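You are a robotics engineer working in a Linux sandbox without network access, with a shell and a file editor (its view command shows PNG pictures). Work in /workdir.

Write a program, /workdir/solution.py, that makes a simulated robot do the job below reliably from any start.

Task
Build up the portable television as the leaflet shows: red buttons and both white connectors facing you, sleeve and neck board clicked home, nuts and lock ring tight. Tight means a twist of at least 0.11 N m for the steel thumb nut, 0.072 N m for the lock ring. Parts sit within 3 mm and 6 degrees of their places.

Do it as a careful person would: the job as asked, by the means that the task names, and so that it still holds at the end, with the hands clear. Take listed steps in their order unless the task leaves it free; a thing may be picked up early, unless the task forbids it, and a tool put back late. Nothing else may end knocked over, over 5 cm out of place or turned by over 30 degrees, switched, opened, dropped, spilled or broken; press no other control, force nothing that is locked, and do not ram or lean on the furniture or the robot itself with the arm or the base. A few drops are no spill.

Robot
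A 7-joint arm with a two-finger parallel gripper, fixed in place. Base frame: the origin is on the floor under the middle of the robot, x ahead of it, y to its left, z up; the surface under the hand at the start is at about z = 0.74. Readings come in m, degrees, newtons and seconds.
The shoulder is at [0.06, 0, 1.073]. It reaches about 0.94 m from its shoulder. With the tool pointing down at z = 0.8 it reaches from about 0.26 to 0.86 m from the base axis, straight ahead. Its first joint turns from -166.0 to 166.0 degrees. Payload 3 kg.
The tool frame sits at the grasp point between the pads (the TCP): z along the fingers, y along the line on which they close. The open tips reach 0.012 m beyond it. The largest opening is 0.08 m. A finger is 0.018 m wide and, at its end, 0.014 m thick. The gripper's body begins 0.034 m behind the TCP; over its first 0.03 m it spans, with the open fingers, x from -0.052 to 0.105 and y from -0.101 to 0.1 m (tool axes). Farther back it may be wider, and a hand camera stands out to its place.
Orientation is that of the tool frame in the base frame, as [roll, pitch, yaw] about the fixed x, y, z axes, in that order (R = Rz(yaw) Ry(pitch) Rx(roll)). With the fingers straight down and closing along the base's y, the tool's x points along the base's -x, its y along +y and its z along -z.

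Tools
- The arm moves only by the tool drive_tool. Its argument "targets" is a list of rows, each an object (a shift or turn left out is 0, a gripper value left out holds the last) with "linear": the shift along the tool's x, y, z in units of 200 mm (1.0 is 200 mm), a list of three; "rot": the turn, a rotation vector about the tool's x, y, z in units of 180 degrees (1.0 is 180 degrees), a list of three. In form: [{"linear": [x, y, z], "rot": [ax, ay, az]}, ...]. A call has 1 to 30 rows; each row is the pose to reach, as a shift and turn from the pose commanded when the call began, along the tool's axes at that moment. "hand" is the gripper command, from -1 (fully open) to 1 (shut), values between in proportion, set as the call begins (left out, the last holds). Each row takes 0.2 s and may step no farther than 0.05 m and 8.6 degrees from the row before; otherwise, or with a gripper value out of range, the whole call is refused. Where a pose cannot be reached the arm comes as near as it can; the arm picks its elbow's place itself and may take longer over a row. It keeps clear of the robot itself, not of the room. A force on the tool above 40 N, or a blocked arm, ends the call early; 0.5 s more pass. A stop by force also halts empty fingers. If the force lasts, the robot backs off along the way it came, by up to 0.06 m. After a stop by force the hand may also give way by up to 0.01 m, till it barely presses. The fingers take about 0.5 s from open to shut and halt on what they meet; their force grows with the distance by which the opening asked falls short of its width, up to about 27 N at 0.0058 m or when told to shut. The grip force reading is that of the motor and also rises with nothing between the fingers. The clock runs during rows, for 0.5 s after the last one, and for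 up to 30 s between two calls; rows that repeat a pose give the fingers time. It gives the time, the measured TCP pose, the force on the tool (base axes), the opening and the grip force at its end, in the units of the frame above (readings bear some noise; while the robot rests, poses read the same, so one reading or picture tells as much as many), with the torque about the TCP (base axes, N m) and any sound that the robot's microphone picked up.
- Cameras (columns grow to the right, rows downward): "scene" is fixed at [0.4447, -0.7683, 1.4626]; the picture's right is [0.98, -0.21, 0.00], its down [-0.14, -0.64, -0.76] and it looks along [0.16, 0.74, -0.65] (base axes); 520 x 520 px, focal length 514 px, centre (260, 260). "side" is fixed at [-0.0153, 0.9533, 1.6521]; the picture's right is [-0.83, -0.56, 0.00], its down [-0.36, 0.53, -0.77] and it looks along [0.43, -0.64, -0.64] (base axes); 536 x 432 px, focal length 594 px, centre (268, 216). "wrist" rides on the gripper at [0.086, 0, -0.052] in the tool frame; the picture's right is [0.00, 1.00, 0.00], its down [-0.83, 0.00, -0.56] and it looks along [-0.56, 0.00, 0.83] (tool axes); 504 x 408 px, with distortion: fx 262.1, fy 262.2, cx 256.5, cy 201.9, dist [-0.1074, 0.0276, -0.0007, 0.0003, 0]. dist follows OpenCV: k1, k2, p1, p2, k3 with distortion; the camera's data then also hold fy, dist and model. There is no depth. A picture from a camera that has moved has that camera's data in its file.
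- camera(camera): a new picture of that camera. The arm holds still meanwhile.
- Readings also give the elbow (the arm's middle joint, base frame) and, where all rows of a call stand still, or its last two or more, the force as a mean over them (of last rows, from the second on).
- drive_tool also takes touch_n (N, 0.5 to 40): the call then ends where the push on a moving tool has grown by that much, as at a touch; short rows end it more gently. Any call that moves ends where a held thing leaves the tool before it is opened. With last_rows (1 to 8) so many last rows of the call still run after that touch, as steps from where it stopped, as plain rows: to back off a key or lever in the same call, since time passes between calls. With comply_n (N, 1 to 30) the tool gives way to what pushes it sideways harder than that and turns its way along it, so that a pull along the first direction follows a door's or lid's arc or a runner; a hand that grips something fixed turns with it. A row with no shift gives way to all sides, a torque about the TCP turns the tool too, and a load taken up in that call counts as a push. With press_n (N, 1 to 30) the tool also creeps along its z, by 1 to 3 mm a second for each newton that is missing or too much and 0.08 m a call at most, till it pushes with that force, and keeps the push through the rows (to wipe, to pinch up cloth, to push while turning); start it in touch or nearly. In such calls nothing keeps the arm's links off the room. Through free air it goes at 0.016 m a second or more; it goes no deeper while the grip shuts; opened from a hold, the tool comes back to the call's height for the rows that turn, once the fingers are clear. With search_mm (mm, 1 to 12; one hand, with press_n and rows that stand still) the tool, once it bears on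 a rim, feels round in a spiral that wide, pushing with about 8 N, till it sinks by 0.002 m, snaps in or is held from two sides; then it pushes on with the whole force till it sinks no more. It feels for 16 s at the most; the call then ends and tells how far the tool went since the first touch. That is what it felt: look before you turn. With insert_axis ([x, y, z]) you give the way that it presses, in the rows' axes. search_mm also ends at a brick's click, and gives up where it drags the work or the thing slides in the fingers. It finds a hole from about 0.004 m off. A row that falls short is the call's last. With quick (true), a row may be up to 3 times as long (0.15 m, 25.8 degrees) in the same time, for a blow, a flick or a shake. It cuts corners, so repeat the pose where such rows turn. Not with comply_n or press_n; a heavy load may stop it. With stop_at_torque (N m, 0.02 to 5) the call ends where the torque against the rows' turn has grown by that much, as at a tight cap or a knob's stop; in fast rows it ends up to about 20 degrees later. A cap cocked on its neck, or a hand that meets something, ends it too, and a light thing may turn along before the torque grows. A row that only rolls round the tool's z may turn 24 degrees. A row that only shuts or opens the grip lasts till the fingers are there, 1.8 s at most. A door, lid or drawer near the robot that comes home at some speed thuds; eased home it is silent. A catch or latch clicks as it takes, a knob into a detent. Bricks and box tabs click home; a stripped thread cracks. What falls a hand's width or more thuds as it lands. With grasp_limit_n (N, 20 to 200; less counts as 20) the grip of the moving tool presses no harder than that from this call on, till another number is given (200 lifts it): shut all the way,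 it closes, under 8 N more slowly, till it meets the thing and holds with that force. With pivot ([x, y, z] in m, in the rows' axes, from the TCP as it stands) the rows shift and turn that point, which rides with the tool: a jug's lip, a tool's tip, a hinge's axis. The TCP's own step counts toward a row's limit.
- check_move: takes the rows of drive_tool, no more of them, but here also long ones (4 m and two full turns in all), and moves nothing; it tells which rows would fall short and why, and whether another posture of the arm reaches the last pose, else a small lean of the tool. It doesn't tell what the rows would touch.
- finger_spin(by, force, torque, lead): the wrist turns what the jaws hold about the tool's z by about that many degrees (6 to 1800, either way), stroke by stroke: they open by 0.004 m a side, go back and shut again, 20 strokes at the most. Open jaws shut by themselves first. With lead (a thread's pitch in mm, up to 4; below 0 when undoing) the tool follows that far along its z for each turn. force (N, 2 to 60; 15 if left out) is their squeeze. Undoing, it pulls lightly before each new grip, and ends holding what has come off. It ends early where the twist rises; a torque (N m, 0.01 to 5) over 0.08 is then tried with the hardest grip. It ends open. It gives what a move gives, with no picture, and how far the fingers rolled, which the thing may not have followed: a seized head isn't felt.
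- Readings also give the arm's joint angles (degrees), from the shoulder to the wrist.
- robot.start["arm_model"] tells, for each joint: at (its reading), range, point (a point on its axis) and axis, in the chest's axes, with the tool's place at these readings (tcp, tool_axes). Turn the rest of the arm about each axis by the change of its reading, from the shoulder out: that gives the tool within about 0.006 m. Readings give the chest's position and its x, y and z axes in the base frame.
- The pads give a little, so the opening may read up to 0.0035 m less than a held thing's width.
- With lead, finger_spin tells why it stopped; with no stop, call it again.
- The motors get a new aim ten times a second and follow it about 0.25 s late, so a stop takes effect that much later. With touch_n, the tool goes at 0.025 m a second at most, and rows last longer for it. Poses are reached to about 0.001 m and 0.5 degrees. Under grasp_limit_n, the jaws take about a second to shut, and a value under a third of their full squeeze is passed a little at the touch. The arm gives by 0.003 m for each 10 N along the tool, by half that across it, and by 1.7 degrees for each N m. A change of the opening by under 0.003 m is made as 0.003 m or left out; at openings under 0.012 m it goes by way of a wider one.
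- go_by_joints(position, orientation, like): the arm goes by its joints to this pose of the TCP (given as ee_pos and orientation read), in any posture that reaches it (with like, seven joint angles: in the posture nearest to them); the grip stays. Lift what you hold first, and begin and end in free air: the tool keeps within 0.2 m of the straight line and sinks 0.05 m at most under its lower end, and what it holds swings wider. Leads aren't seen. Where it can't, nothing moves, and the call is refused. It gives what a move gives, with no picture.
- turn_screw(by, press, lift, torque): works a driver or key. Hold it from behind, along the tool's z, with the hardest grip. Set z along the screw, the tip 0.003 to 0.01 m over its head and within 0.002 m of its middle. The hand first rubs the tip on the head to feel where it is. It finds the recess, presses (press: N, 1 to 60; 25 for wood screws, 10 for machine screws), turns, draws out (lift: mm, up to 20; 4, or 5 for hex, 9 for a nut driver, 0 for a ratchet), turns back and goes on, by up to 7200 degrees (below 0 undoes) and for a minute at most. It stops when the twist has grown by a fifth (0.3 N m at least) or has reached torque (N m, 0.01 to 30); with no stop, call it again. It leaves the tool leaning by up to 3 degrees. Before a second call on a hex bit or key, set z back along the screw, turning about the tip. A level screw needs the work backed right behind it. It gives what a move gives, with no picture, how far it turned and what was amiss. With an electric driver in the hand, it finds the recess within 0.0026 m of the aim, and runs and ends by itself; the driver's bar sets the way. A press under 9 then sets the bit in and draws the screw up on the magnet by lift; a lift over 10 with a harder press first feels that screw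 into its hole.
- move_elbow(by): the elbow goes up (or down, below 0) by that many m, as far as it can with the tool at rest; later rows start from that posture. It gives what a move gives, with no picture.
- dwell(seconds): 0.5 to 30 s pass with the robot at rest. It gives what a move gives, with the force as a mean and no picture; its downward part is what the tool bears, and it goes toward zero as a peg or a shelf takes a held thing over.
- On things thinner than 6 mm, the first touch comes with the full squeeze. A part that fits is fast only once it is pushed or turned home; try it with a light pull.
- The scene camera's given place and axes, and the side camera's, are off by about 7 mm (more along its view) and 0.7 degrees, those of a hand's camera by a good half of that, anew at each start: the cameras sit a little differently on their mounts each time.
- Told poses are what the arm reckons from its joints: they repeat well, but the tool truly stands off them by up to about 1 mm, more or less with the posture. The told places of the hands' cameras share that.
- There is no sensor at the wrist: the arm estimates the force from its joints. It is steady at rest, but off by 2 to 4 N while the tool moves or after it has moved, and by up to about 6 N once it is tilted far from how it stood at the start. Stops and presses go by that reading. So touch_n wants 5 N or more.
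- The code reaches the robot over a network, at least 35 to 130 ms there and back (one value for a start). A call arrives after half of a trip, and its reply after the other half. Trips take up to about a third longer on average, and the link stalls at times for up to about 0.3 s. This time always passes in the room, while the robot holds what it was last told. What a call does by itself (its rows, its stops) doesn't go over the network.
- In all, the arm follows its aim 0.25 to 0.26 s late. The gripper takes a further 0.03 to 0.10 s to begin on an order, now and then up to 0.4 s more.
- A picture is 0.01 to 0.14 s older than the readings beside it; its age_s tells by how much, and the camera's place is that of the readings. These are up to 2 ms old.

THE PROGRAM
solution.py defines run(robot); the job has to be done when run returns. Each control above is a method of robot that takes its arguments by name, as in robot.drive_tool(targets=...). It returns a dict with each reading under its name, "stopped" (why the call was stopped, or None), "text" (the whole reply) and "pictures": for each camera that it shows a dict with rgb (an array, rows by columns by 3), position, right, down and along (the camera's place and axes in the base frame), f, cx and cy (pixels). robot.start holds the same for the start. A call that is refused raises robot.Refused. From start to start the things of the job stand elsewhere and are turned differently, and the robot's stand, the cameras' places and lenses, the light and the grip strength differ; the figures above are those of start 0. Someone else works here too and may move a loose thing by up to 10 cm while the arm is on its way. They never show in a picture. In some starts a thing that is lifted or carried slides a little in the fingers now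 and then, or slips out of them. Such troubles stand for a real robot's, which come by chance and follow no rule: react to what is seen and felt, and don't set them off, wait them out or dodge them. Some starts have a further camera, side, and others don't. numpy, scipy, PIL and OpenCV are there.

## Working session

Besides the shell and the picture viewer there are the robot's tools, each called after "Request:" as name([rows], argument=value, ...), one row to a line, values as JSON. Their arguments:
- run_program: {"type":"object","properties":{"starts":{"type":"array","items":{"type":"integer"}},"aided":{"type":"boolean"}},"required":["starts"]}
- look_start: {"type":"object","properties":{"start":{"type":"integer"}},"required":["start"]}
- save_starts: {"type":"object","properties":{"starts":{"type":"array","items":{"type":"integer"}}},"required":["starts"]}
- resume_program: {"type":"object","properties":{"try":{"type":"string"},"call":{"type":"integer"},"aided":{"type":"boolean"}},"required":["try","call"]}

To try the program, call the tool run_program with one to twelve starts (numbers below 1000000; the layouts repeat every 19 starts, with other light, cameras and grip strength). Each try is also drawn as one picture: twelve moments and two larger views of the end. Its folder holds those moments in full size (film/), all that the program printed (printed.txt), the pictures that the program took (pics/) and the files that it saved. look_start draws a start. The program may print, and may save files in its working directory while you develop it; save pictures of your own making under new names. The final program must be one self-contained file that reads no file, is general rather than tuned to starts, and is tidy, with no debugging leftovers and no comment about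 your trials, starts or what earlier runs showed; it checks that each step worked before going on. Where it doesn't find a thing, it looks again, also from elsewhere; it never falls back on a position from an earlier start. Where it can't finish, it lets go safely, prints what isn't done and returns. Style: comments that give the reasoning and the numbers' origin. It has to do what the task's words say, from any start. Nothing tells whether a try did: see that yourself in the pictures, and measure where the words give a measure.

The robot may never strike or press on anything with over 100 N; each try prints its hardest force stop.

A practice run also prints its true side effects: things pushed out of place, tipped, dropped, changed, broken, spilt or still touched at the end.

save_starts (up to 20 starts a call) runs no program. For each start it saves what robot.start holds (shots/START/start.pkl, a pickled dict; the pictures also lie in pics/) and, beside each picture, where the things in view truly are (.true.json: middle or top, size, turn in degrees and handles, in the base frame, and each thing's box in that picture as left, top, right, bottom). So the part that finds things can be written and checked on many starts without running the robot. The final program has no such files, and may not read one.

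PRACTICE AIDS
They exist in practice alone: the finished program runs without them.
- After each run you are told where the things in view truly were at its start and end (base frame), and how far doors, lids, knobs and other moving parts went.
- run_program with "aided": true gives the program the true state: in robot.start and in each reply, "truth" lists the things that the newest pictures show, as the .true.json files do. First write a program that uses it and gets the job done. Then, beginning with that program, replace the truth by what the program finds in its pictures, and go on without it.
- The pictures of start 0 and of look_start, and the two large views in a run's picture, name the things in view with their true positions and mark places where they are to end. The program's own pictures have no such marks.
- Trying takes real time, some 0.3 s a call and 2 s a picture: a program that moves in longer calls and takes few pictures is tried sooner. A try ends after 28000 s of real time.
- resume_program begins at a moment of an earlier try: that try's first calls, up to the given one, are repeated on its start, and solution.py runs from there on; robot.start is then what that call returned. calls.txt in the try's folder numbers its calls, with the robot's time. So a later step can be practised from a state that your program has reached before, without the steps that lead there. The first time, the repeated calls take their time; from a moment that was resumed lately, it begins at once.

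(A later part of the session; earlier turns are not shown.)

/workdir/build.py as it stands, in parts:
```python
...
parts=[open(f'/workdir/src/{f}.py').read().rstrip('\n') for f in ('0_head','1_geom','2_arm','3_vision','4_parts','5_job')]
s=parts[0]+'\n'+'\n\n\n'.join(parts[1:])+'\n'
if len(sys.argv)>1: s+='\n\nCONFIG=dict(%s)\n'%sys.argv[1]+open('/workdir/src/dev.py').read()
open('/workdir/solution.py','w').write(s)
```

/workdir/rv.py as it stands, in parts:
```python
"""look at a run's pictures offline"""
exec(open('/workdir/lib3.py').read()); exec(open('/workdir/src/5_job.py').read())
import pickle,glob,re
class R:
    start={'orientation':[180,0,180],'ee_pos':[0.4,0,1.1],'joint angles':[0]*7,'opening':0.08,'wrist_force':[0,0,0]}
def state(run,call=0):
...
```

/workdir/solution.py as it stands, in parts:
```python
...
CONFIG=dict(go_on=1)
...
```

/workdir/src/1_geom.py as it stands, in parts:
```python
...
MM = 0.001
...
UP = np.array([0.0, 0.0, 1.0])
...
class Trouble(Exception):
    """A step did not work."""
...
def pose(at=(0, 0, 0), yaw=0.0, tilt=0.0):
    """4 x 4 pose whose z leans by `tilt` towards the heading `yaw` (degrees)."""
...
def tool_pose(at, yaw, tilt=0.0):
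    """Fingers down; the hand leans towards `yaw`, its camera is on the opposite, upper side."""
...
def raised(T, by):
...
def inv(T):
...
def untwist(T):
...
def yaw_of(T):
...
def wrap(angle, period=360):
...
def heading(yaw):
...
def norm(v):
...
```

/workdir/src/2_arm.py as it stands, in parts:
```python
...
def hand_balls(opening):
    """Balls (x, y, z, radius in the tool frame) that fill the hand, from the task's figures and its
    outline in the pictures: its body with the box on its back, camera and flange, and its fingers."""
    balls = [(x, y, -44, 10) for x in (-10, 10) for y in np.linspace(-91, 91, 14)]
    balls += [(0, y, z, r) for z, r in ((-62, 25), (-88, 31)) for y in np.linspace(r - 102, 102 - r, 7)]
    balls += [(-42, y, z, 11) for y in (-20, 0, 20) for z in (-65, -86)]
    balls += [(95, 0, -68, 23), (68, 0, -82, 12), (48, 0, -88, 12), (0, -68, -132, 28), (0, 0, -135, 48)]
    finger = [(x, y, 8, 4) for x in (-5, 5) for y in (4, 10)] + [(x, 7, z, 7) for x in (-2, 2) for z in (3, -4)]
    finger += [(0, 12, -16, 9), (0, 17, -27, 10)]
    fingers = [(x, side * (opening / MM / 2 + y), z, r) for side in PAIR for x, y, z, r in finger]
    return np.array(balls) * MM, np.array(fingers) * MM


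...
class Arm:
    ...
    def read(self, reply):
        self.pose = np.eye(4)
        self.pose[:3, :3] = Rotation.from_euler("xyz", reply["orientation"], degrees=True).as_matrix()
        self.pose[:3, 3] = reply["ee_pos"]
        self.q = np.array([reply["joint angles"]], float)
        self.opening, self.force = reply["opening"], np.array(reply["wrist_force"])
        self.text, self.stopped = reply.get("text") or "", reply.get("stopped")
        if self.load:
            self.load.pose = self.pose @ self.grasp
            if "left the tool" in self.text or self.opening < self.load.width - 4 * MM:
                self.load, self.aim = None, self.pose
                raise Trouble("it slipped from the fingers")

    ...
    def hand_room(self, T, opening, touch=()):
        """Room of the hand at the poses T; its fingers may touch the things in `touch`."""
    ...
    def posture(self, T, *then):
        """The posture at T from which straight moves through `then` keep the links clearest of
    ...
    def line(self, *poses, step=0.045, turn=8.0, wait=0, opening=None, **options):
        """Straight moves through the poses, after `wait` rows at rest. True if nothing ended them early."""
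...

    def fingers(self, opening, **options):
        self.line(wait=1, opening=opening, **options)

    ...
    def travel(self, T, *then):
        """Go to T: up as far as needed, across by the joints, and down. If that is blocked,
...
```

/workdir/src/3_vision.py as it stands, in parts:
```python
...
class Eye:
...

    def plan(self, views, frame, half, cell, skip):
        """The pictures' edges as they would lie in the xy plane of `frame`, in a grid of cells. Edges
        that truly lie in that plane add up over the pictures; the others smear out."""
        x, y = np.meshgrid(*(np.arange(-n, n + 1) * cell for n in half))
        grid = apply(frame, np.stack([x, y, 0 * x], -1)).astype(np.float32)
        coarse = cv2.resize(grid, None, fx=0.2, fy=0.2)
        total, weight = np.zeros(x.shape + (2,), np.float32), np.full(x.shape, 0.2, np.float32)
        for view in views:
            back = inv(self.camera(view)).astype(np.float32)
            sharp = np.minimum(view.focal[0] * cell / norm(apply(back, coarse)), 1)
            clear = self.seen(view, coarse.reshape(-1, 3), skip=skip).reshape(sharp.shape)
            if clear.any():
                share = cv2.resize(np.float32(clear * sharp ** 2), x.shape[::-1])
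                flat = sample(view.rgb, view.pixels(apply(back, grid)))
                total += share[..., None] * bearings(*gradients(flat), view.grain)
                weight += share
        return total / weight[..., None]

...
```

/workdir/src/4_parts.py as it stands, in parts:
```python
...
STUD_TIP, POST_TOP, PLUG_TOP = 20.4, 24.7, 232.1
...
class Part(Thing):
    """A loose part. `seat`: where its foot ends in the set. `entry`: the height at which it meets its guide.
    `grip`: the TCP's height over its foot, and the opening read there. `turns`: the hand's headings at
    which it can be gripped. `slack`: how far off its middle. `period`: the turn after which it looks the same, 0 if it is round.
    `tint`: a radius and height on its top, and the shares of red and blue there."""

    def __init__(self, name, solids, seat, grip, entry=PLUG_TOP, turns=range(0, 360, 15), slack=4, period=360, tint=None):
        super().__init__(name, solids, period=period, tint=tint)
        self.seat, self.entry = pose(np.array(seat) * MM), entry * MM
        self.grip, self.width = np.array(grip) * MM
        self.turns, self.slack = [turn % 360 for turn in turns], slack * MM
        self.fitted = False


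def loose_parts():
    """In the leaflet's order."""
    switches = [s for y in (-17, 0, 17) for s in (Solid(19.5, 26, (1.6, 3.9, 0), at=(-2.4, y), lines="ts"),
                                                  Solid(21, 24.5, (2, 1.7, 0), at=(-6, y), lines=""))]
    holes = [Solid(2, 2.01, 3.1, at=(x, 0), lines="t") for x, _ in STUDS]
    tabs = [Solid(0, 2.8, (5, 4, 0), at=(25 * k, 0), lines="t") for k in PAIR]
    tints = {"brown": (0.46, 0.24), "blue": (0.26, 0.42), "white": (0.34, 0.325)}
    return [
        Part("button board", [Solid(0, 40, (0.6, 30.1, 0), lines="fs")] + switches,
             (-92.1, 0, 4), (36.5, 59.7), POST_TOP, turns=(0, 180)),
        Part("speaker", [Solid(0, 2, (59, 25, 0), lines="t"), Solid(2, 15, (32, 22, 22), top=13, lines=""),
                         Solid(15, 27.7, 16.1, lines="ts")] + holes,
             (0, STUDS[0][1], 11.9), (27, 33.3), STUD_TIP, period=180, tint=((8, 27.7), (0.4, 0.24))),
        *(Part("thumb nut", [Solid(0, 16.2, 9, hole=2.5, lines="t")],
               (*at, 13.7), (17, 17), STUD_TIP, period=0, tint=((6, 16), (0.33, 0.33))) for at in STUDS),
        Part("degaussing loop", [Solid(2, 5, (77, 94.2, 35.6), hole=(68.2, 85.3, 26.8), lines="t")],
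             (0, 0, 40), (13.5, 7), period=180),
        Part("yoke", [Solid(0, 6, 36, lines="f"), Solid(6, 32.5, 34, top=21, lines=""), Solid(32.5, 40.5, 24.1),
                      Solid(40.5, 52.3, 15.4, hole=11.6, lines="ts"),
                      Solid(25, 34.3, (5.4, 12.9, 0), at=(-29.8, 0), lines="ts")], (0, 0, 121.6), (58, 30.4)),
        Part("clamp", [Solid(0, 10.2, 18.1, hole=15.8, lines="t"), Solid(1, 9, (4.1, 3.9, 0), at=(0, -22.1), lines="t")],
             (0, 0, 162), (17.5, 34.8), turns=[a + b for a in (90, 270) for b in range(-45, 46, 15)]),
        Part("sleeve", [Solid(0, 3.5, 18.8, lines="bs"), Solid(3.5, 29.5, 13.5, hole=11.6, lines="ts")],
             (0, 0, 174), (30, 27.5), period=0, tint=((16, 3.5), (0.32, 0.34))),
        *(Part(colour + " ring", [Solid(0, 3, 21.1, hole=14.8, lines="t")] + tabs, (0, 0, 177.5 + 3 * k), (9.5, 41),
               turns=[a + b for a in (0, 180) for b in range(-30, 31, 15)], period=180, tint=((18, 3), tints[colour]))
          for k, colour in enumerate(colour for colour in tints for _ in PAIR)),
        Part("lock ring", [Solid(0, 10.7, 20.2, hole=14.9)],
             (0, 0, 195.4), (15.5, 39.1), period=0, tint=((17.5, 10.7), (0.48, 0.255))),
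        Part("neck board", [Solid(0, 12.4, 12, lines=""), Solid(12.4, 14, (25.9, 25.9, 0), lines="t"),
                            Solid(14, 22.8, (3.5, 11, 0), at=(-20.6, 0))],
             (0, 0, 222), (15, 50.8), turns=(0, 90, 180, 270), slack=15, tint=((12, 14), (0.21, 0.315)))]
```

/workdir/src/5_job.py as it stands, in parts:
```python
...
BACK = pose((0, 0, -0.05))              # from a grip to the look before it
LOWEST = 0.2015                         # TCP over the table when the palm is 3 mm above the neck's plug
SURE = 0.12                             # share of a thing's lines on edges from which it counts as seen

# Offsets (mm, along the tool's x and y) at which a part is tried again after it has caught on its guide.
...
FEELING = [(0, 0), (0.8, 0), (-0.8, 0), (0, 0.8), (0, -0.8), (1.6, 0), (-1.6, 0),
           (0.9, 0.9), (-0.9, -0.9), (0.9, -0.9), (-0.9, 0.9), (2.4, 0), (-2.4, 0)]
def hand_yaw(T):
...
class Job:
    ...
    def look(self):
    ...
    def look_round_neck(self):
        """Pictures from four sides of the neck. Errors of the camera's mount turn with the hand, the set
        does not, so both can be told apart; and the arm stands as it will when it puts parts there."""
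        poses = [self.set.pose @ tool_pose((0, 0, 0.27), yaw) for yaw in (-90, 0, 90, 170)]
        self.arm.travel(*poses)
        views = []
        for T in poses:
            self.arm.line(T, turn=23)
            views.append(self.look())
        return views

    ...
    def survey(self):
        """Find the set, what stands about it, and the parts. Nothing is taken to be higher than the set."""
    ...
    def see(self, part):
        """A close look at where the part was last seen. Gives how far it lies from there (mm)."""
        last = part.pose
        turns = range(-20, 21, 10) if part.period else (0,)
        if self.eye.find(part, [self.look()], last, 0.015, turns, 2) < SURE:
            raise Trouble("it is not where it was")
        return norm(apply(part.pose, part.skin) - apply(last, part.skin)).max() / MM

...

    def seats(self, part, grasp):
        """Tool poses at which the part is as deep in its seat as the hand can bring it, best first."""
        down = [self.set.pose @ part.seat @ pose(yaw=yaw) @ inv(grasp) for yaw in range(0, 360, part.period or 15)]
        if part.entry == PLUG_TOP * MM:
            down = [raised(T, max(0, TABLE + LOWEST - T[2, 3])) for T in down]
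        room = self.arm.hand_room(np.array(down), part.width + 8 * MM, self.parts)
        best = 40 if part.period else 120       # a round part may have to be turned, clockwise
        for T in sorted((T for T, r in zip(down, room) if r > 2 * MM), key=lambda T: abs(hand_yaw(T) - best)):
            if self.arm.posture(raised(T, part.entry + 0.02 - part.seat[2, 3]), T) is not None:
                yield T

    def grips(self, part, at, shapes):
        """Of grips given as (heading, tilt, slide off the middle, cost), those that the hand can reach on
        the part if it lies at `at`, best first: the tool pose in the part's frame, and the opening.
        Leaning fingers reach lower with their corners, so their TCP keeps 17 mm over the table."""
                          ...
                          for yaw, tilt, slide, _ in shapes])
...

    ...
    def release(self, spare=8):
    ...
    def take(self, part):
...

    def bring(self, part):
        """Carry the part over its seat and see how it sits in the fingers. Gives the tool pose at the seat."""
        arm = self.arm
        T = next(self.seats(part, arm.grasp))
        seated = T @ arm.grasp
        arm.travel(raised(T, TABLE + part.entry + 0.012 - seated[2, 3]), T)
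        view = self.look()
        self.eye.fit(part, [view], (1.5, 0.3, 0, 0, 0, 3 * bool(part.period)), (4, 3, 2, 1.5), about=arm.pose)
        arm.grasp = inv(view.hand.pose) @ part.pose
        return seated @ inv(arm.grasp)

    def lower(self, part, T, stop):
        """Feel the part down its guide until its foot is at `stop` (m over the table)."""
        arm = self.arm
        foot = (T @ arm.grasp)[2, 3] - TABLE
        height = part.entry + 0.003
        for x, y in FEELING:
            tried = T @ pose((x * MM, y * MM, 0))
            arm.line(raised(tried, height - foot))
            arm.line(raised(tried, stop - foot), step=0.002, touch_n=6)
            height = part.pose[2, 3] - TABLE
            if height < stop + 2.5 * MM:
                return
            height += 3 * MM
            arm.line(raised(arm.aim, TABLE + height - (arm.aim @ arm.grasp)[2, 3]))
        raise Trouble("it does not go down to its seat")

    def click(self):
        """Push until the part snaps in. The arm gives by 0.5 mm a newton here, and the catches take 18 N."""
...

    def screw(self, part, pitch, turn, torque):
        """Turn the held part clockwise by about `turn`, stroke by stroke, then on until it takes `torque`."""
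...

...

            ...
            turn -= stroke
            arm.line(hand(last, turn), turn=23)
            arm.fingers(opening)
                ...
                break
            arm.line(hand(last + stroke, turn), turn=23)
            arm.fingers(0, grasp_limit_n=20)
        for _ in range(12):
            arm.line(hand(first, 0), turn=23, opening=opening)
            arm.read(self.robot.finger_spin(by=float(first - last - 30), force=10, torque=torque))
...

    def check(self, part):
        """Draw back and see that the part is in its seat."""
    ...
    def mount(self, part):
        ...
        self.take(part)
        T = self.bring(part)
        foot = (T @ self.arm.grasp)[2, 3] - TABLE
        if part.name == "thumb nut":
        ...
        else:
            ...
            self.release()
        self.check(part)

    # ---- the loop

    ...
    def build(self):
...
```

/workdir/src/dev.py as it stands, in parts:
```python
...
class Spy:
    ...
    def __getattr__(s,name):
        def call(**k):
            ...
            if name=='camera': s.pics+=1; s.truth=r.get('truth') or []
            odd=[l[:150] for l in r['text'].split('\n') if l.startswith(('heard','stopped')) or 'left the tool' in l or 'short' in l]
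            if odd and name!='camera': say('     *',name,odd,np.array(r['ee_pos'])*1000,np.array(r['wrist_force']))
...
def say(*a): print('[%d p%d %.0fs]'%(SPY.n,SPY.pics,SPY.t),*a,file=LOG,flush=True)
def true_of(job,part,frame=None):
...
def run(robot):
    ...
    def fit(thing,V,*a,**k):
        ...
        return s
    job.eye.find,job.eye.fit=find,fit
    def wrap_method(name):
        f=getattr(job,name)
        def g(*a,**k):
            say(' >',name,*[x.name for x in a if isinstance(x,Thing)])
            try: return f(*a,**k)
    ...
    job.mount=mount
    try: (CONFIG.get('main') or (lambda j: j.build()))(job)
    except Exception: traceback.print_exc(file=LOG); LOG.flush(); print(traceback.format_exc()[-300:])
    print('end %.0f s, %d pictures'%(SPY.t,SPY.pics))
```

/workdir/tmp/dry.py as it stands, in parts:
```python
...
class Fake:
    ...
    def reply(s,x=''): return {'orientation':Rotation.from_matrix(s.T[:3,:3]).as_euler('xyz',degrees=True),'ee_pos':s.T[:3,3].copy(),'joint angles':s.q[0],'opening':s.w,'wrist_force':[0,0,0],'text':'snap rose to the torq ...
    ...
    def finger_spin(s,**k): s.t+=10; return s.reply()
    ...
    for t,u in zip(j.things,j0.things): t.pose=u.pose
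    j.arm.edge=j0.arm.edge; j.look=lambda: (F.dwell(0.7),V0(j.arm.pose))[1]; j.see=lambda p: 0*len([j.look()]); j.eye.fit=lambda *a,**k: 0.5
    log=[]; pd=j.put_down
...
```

```bash
cd /workdir; export OMP_NUM_THREADS=1 OPENBLAS_NUM_THREADS=1; python3 - <<'E'
p='src/3_vision.py'; s=open(p).read()
s=s.replace('''    def plan(self, views''','''    def track(self, thing, view, leeway, shifts, about=None):
        """Fit the thing from where it was and from places `shifts` (mm) off that, since a fit from a few
        mm away may settle on the wrong rim. Keeps the best, and gives how sure it is."""
        last, fits = thing.pose, []
        about = last if about is None else about
        for shift in [(0, 0, 0), *shifts]:
            step = pose(about[:3, :3] @ shift * MM)
            thing.pose = step @ last
            fits.append((self.fit(thing, [view], leeway, (5, 3, 2, 1.5), about=step @ about) + 0.03 * (not fits), thing.pose))
        sure, thing.pose = max(fits, key=lambda fit: fit[0])
        return sure

    def plan(self, views''')
open(p,'w').write(s)
p='src/2_arm.py'; s=open(p).read()
s=s.replace("(-42, y, z, 11) for y in (-20, 0, 20) for z in (-65, -86)","(-42, y, z, 11) for y in (-20, 0, 20) for z in (-58, -72, -86)")
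s=s.replace('''self.opening, self.force = reply["opening"], np.array(reply["wrist_force"])''','''self.opening, self.force, self.torque = reply["opening"], np.array(reply["wrist_force"]), np.array(reply["torque"])''')
s=s.replace('''    def fingers(self''','''    def roll(self, T, **options):
        """To T, which differs mainly by a turn about the tool's z. Rows that only roll may be three times as fast."""
        steps = untwist(inv(self.aim) @ T)
        if norm(steps[[0, 1, 3, 4]]) > 0.01:
            self.line(T @ pose(yaw=-yaw_of(inv(self.aim) @ T)))
        return self.line(T, turn=23, **options)

    def fingers(self''')
open(p,'w').write(s)
p='src/4_parts.py'; s=open(p).read()
s=s.replace('''"""A loose part. `seat`: where its foot ends in the set. `entry`: the height at which it meets its guide.
''','''"""A loose part. `seat`: where its foot ends in the set. `entry`: the height at which it meets its guide.
    `low`: how far down the hand brings it; from there it drops, or is pushed or screwed home.
''')
s=s.replace("name, solids, seat, grip, entry=PLUG_TOP,","name, solids, seat, low, grip, entry=PLUG_TOP,")
s=s.replace("self.seat, self.entry = pose(np.array(seat) * MM), entry * MM","self.seat, self.entry, self.low = pose(np.array(seat) * MM), entry * MM, low * MM")
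s=s.replace("(-92.1, 0, 4), (36.5, 59.7)","(-92.1, 0, 4), 14, (40, 59.5)").replace("11.9), (27, 33.3)","11.9), 11.9, (27, 33.3)").replace("13.7), (17, 17)","13.7), 18, (17, 17)")
s=s.replace("(0, 0, 40), (13.5, 7)","(0, 0, 40), 40, (13.5, 7)").replace("(0, 0, 121.6), (58, 30.4))","\n             (0, 0, 121.6), 143.5, (58, 30.4), turns=range(0, 360, 45))").replace(", \n             (0, 0, 121.6)",",\n             (0, 0, 121.6)")
s=s.replace("(0, 0, 162), (17.5, 34.8), turns=[a + b for a in (90, 270) for b in range(-45, 46, 15)])","(0, 0, 162), 184, (17.5, 34.8), turns=(45, 90, 135, 225, 270, 315))")
s=s.replace("(0, 0, 174), (30","(0, 0, 174), 174, (30").replace("177.5 + 3 * k), (9.5, 41)","177.5 + 3 * k), 192.5, (9.5, 41)")
s=s.replace("turns=[a + b for a in (0, 180) for b in range(-30, 31, 15)], period=180","turns=(0, 180), period=180")
s=s.replace("195.4), (15.5","195.4), 198, (15.5").replace("(0, 0, 222), (15","(0, 0, 222), 222, (15")
open(p,'w').write(s)
p='src/5_job.py'; s=open(p).read()
s=s.replace('''LOWEST = 0.2015                         # TCP over the table when the palm is 3 mm above the neck's plug
SURE = 0.12                             # share of a thing's lines on edges from which it counts as seen
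''','''FAR, NEAR = 0.12, 0.3                   # share of its lines on edges from which a thing counts as seen
''').replace("SURE","FAR")
old=s[s.index("        turns = range(-20, 21, 10) if part.period"):s.index("            raise Trouble(\"it is not where it was\")")]
s=s.replace(old,'''        if self.eye.track(part, self.look(), (3, 3, 0, 0, 0, 5 * bool(part.period)), [4 * heading(a) for a in range(0, 360, 60)]) < NEAR:
''')
old=s[s.index("    def seats(self"):s.index("    def grips(self")]
s=s.replace(old,'''    def seats(self, part, grasp, gap=2):
        """Tool poses at which the part is as low in its seat as the hand is to bring it, best first."""
        low = raised(self.set.pose @ part.seat, part.low - part.seat[2, 3])
        down = np.array([low @ pose(yaw=yaw) @ inv(grasp) for yaw in range(0, 360, part.period or 15)])
        best = 40 if part.period else 120       # a round part may have to be turned, clockwise
        for T in sorted(down[self.arm.hand_room(down, part.width + 8 * MM, self.parts) > gap * MM],
                        key=lambda T: abs(wrap(hand_yaw(T) - best))):
            if self.arm.posture(raised(T, part.entry + 0.012 - part.low), T) is not None:
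                yield T

''')
old=s[s.index("    def bring(self"):s.index("    def click(self")]
s=s.replace(old,'''    def bring(self, part):
        """Carry the part over its seat and see how it sits in the fingers. Gives the tool pose at the seat."""
        arm = self.arm
        T = next(self.seats(part, arm.grasp, gap=0), None)
        if T is None:
            raise Trouble("it cannot reach its seat in this grip")
        seated = T @ arm.grasp
        arm.travel(raised(T, part.entry + 0.012 - part.low), T)
        view = self.look()
        self.eye.track(part, view, (1.5, 0.3, 0, 0, 0, 3 * bool(part.period)), [(-3, 0, 0), (3, 0, 0)], arm.pose)
        arm.grasp = inv(view.hand.pose) @ part.pose
        return seated @ inv(arm.grasp)

    def lower(self, part, T):
        """Feel the part down its guide to the tool pose T."""
        arm = self.arm
        above = part.entry - part.low
        for x, y in FEELING:
            tried = T @ pose((x * MM, y * MM, 0))
            arm.line(raised(tried, above + 3 * MM))
            arm.line(tried, step=0.002, touch_n=6)
            above = arm.pose[2, 3] - T[2, 3]
            if above < 2.5 * MM:
                return
            arm.line(raised(arm.aim, arm.pose[2, 3] - arm.aim[2, 3] + 3 * MM))
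        raise Trouble("it does not go down to its seat")

''')
old=s[s.index("        T = self.bring(part)\n"):s.index("        self.check(part)\n\n    # ---- the loop")]
s=s.replace(old,'''        self.lower(part, self.bring(part))
        if part.name == "thumb nut":
            self.screw(part, 0.8 * MM, 2120, 0.2)
        elif part.name == "lock ring":
            self.screw(part, 1.5 * MM, 960, 0.15)
        else:
            if part.name in ("sleeve", "neck board"):
                self.click()
            self.release()
''')
s=s.replace("self.arm.line(T, turn=23)","self.arm.roll(T)").replace("arm.line(hand(last, turn), turn=23)","arm.roll(hand(last, turn))").replace("arm.line(hand(last + stroke, turn), turn=23)","arm.roll(hand(last + stroke, turn))").replace("arm.line(hand(first, 0), turn=23, opening=opening)","arm.roll(hand(first, 0))")
open(p,'w').write(s)
p='src/dev.py'; s=open(p).read()
s=s.replace("odd=[l[:150] for l in","odd=[l[:150].replace('the force on the tool changed by as much as was asked','touch').split('; the commanded')[0].split('(the read')[0] for l in")
s=s.replace("    job.eye.find,job.eye.fit=find,fit\n","""    track0=job.eye.track
    def track(thing,V,lee,shifts,about=None):
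        deep[0]+=1; last=thing.pose
        try: s=track0(thing,V,lee,shifts,about)
        finally: deep[0]-=1
        about=last if about is None else about
        say('  track',thing.name,'%.2f'%s,untwist(inv(about)@thing.pose@inv(last)@about),true_of(job,thing)); return s
    job.eye.find,job.eye.fit,job.eye.track=find,fit,track
""")
s=s.replace("            say(' >',name,*[x.name for x in a if isinstance(x,Thing)])","            if name in ('mount','put_down','screw','recover','survey'): say(' >',name,*[x.name for x in a if isinstance(x,Thing)])")
s=s.replace("    try: (CONFIG.get('main') or (lambda j: j.build()))(job)","    if CONFIG.get('exp'): exec(open(CONFIG['exp']).read(),globals())\n    try: (globals().get('main') or (lambda j: j.build()))(job)")
s=s.replace("print(traceback.format_exc()[-300:])","print(traceback.format_exc()[-120:])")
open(p,'w').write(s)
E
sed -i "s/'wrist_force':\[0,0,0\]/'wrist_force':[0,0,0],'torque':[0,0,0]/" tmp/t_survey.py tmp/dry.py rv.py; sed -i 's/j.eye.fit=lambda \*a,\*\*k: 0.5/j.eye.fit=j.eye.track=lambda *a,**k: 0.5/' tmp/dry.py
cat > lg.py <<'E'
import sys,re,glob
run=sys.argv[1]; pat=sys.argv[2] if len(sys.argv)>2 else ''; 
for d in sorted(glob.glob(f'/workdir/runs/{run}*')):
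    print('==',d.split('/')[-1]); cur=''
    for l in open(d+'/log.txt'):
        if '> mount' in l: cur=l
        if ' find ' in l and len(sys.argv)<4: continue
        if not re.search(pat,cur+l) or l.startswith('  '): continue
        l=re.sub(r' +',' ',l.rstrip()).replace('[ ','[').replace(' ]',']').replace('-0. ','0 ').replace('0. ','0 ').replace('0.]','0]').replace('drive_tool ','').replace("stopped in row ","r")
        print(l[:170])
E
cat > tmp/e1.py <<'E'
def main(j):
    j.survey(); part=j.parts[2]; arm=j.arm
    j.take(part); j.lower(part,j.bring(part)); opening=part.width+8*MM
    def hand(yaw,left): return j.set.pose@part.seat@tool_pose(UP*(part.grip+0.0008*max(left,0)/360),yaw)
    print([(y,round(float(arm.hand_room(hand(y,0)[None],opening,j.parts)[0]/MM))) for y in range(0,150,10)])
    turn=2190; arm.load=None
    for k in range(29):
        turn-=90; arm.roll(hand(30,turn)); say(turn,'w %.1f'%(arm.opening/MM),arm.force,'%.3f'%arm.torque[2],untwist(inv(arm.aim)@arm.pose)[[0,1,5]]); arm.fingers(opening)
        arm.roll(hand(120,turn))
        if k%6==0 or k>26:
            v=j.look(); P=j.set.pose; j.eye.fit(j.set,[v],(3,3,0,0,0,1),(5,3,2,1.5)); j.set.pose=P; part.pose=raised(P@part.seat,0.0008*max(turn,0)/360); j.eye.track(part,v,(2,2,0,0,0,0),[])
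        arm.fingers(0,grasp_limit_n=20)
    arm.fingers(opening); arm.roll(hand(110,0))
    arm.read(j.robot.finger_spin(by=60,force=10,torque=0.2)); print(arm.text[-420:], hand_yaw(arm.pose))
E
python3 build.py "state='/workdir/runs/036_start954/state_118.pkl',exp='/workdir/tmp/e1.py'"
```

```text
(no output)
```

Request:
resume_program(try="036_start954", call=118, aided=true)

```text
start 954: the program ran to its end; ended at 384 s after 153 calls; force stops 1, the hardest at 40 N; side effects: none; picture: runs/037_start954/film.png
truly, at the start (base frame, m): oval speaker middle [0.694, 0.32, 0.754], turned 165.0 degrees; button board middle [0.711, -0.27, 0.768], turned -90.0 degrees; degaussing loop middle [0.539, 0.321, 0.744], turned 82.0 degrees; deflection yoke middle [0.828, 0.239, 0.766], turned 165.0 degrees; yoke clamp middle [0.365, -0.234, 0.745], turned 118.0 degrees; purity ring middle [0.635, -0.31, 0.761], turned -90.0 degrees; purity ring middle [0.555, -0.24, 0.761], turned -90.0 degrees; four-pole ring middle [0.555, -0.38, 0.761], turned -90.0 degrees; four-pole ring middle [0.634, -0.24, 0.761], turned -93.0 degrees; six-pole ring middle [0.554, -0.31, 0.761], turned -92.0 degrees; six-pole ring middle [0.635, -0.38, 0.761], turned -90.0 degrees; steel thumb nut middle [0.773, 0.079, 0.748], turned -135.0 degrees; steel thumb nut middle [0.585, -0.44, 0.748], turned -151.0 degrees; magnet sleeve middle [0.764, -0.398, 0.755], turned -84.0 degrees; lock ring middle [0.487, -0.438, 0.745], turned -4.0 degrees; neck board middle [0.439, -0.052, 0.751], turned 61.0 degrees
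truly, at the end (base frame, m): oval speaker middle [0.629, -0.096, 0.766], turned 98.0 degrees; button board middle [0.513, 0.034, 0.764], turned -82.0 degrees; degaussing loop middle [0.539, 0.321, 0.744], turned 82.0 degrees; deflection yoke middle [0.828, 0.239, 0.766], turned 165.0 degrees; yoke clamp middle [0.365, -0.234, 0.745], turned 118.0 degrees; purity ring middle [0.635, -0.31, 0.761], turned -90.0 degrees; purity ring middle [0.555, -0.24, 0.761], turned -90.0 degrees; four-pole ring middle [0.555, -0.38, 0.761], turned -90.0 degrees; four-pole ring middle [0.634, -0.24, 0.761], turned -93.0 degrees; six-pole ring middle [0.554, -0.31, 0.761], turned -92.0 degrees; six-pole ring middle [0.635, -0.38, 0.761], turned -90.0 degrees; steel thumb nut middle [0.579, -0.103, 0.762], turned -22.0 degrees; magnet sleeve middle [0.764, -0.398, 0.755], turned -84.0 degrees; lock ring middle [0.487, -0.438, 0.745], turned -4.0 degrees; neck board middle [0.439, -0.052, 0.751], turned 61.0 degrees; portable television middle [0.606, 0.009, 0.856], turned -82.0 degrees
[(0, -13), (10, -4), (20, 7), (30, 10), (40, 10), (50, 10), (60, 10), (70, 10), (80, 10), (90, 10), (100, 10), (110, 10), (120, 10), (130, 2), (140, -5)]
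[-0.5, 0.9, -0.1]
mean force: [-0.34, 1.08, -0.15]
torque: [-0.06, -0.15, 0.03]
opening: 0.0
grip_force: 31.3
joint angles: [-13.1, 29.6, -0.5, 129.5, 0.1, 20.9, -123.5]
elbow: [0.2819, -0.0521, 1.3069]
chest position: [-0.0001, 0.0001, 1.073]
chest axes: [[1.0, 0.0, 0.0], [0.0, 1.0, 0.0], [0.0, 0.0, 1.0]]
stops so far: 1, the hardest at 40 N
fingers rolled: 0.0
strokes: 0
stopped: the jaws are shut, and hold nothing 109.8998254668533
end 384 s, 9 pictures
```

```bash
cd /workdir && cat tmp/e1.py && python3 lg.py 037 | head -90
```

```text
def main(j):
    j.survey(); part=j.parts[2]; arm=j.arm
    j.take(part); j.lower(part,j.bring(part)); opening=part.width+8*MM
    def hand(yaw,left): return j.set.pose@part.seat@tool_pose(UP*(part.grip+0.0008*max(left,0)/360),yaw)
    print([(y,round(float(arm.hand_room(hand(y,0)[None],opening,j.parts)[0]/MM))) for y in range(0,150,10)])
    turn=2190; arm.load=None
    for k in range(29):
        turn-=90; arm.roll(hand(30,turn)); say(turn,'w %.1f'%(arm.opening/MM),arm.force,'%.3f'%arm.torque[2],untwist(inv(arm.aim)@arm.pose)[[0,1,5]]); arm.fingers(opening)
        arm.roll(hand(120,turn))
        if k%6==0 or k>26:
            v=j.look(); P=j.set.pose; j.eye.fit(j.set,[v],(3,3,0,0,0,1),(5,3,2,1.5)); j.set.pose=P; part.pose=raised(P@part.seat,0.0008*max(turn,0)/360); j.eye.track(part,v,(2,2,0,0,0,0),[])
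        arm.fingers(0,grasp_limit_n=20)
    arm.fingers(opening); arm.roll(hand(110,0))
    arm.read(j.robot.finger_spin(by=60,force=10,torque=0.2)); print(arm.text[-420:], hand_yaw(arm.pose))
== 037_start954
[5 p1 183s] track thumb nut 0.72 [0.3 -0.2 0 0 0 0] true [0 0.4 0] yaw 0 tilt [0]
[8 p1 187s] < grip w 16.6 F [-0.3 0.5 0.9] yaw -30 tilt 0 foot [148.2 58.7 0]
[15 p2 198s] track thumb nut 0.42 [-1. 0 0 0 0 -0] true [-0.7 0.2 -0.3] yaw 0 tilt [0]
[17 p2 200s] * ['r3: touch'] [575.3 -125.9 776.1] [0.8 0.5 2.1]
[17 p2 200s] < lower w 16.3 F [0.8 0.5 2.1] yaw 120 tilt 0 foot [-50 -144.8 18.9]
[19 p2 202s] 2100 w 16.3 [2.1 0.1 1.] 0.120 [0.5 -0.1 0.2]
[23 p3 206s] fit television 1 0.45 [-0.4 0.6 0 0 0 -0.3]
[23 p3 206s] track thumb nut 0.49 [-0.8 1. 0 0 0 -0] true [0.9 -0.7 0.6] yaw 0 tilt [0]
[25 p3 209s] 2010 w 17.5 [0.3 1.1 0.8] 0.220 [0 -0.1 0.2]
[29 p3 214s] 1920 w 16.8 [0.4 1.4 -0.6] 0.040 [-0.5 0.1 0.2]
[33 p3 220s] 1830 w 17.5 [1.8 0.7 1.3] 0.090 [-0.1 0.1 0.1]
[37 p3 225s] 1740 w 16.8 [1.4 2. -1.7] 0.140 [0.3 -0.2 0.2]
[41 p3 230s] 1650 w 17.5 [0.8 1.4 1.9] 0.170 [-0.3 -0.2 0.1]
[45 p3 236s] 1560 w 16.8 [-0.9 -0.4 1.2] 0.100 [0.5 -0.2 0.5]
[49 p4 240s] fit television 1 0.46 [0.1 -0.2 0 0 0 -0.5]
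[49 p4 240s] track thumb nut 0.49 [-0.8 0.9 0 0 0 -0] true [0.9 -0.6 -0.2] yaw 0 tilt [0]
[51 p4 242s] 1470 w 17.5 [-0.1 1.1 0.1] 0.040 [0.1 0.1 0.1]
[55 p4 248s] 1380 w 16.8 [3.2 1.5 0.7] 0.160 [-0.4 0.2 0.3]
[59 p4 254s] 1290 w 17.5 [0.6 1. -0.4] 0.180 [-0.3 -0.1 0.1]
[63 p4 260s] 1200 w 16.8 [0.8 1.7 -0.4] 0.100 [0.5 0 0.1]
[67 p4 265s] 1110 w 17.5 [1. 0.5 1.5] 0.070 [0.2 0.1 -0.1]
[71 p4 270s] 1020 w 16.8 [0.7 0.4 -0.6] 0.220 [0 0.3 0.1]
[75 p5 274s] fit television 1 0.43 [-0.1 0.9 0 0 0 -0.4]
[75 p5 274s] track thumb nut 0.47 [-0.9 1.8 0 0 0 -0] true [1.1 -1.5 0] yaw 0 tilt [0]
[77 p5 277s] 930 w 17.5 [1. 1.4 -0.3] 0.160 [-0.1 0.4 0.1]
[81 p5 282s] 840 w 16.8 [-1.7 1.6 -0.4] 0.120 [0.2 0.7 0.5]
[85 p5 287s] 750 w 17.3 [-2.8 2.9 -0.2] 0.080 [1. 0.9 0.6]
[89 p5 292s] 660 w 16.8 [-3.1 1.4 2.7] 0.130 [0.9 1.3 0.5]
[93 p5 298s] 570 w 17.5 [-3.6 4.2 3.9] 0.170 [1. 1.4 0.1]
[97 p5 304s] 480 w 16.8 [-2.5 3.4 1.1] 0.060 [1.1 2. 0.4]
[99 p5 307s] * ['r4: the force on the tool passed its limit at 40 N '] [575.5 -124.7 773.1] [1.9 1.3 0.1]
[101 p6 308s] fit television 1 0.52 [-0.6 1.3 0 0 0 0.6]
[101 p6 308s] track thumb nut 0.52 [-0.2 3.6 0 0 0 -0] true [0.4 -0.4 0.2] yaw 0 tilt [0]
[104 p6 312s] 390 w 16.8 [-4.6 8.1 2.8] 0.140 [0.5 1.8 -0.1]
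[108 p6 317s] 300 w 17.5 [-1.8 4.3 3.7] 0.070 [1.1 1.5 0.5]
[112 p6 323s] 210 w 16.8 [-7. 2.5 6.9] 0.080 [1.4 1.5 -0.3]
[116 p6 329s] 120 w 17.5 [-0.9 2.5 3.9] 0.080 [1.1 1. -0.2]
[120 p6 335s] 30 w 16.8 [-2. 1.5 6.] -0.050 [0.7 1.7 -0.2]
[124 p6 341s] -60 w 16.8 [-3.4 3.5 4.8] 0.010 [1. 1. -0.3]
[128 p7 345s] fit television 1 0.39 [-2. 1.8 0 0 0 0.9]
[128 p7 345s] track thumb nut 0.09 [0.4 0.4 0 0 0 -0] true [0.7 4.8 0.3] yaw 0 tilt [0]
[130 p7 349s] * ['r4: the held thing left the tool'] [573.2 -125.9 770] [-0.4 0.6 -0.1]
[130 p7 349s] -150 w 0.0 [-0.4 0.6 -0.1] 0.100 [0 0 0]
[135 p7 355s] -240 w 0.5 [0.3 -0.2 -0.8] 0.180 [0.6 -0.1 0.6]
[139 p7 361s] -330 w 0.0 [-1.9 0.2 1.] 0.180 [1.6 -0.6 0.9]
[143 p8 370s] fit television 1 0.06 [-1.7 -0.3 0 0 0 -0.2]
[143 p8 370s] track thumb nut 0.09 [-0.2 -0.1 0 0 0 -0] true [5.3 20.4 0.3] yaw 0 tilt [0]
[145 p8 373s] -420 w 0.0 [-3.8 -0.5 1.] 0.130 [1.5 -0.1 0.4]
[149 p9 377s] fit television 1 0.07 [-1.1 -0.8 0 0 0 0]
[149 p9 377s] track thumb nut 0.09 [0.3 -0.3 0 0 0 -0] true [5.9 20.6 0.3] yaw 0 tilt [0]
[153 p9 384s] * finger_spin ['stopped: the jaws are shut, and hold nothing'] [574.4 -125.1 770.5] [-0.5 0.9 -0.1]
```

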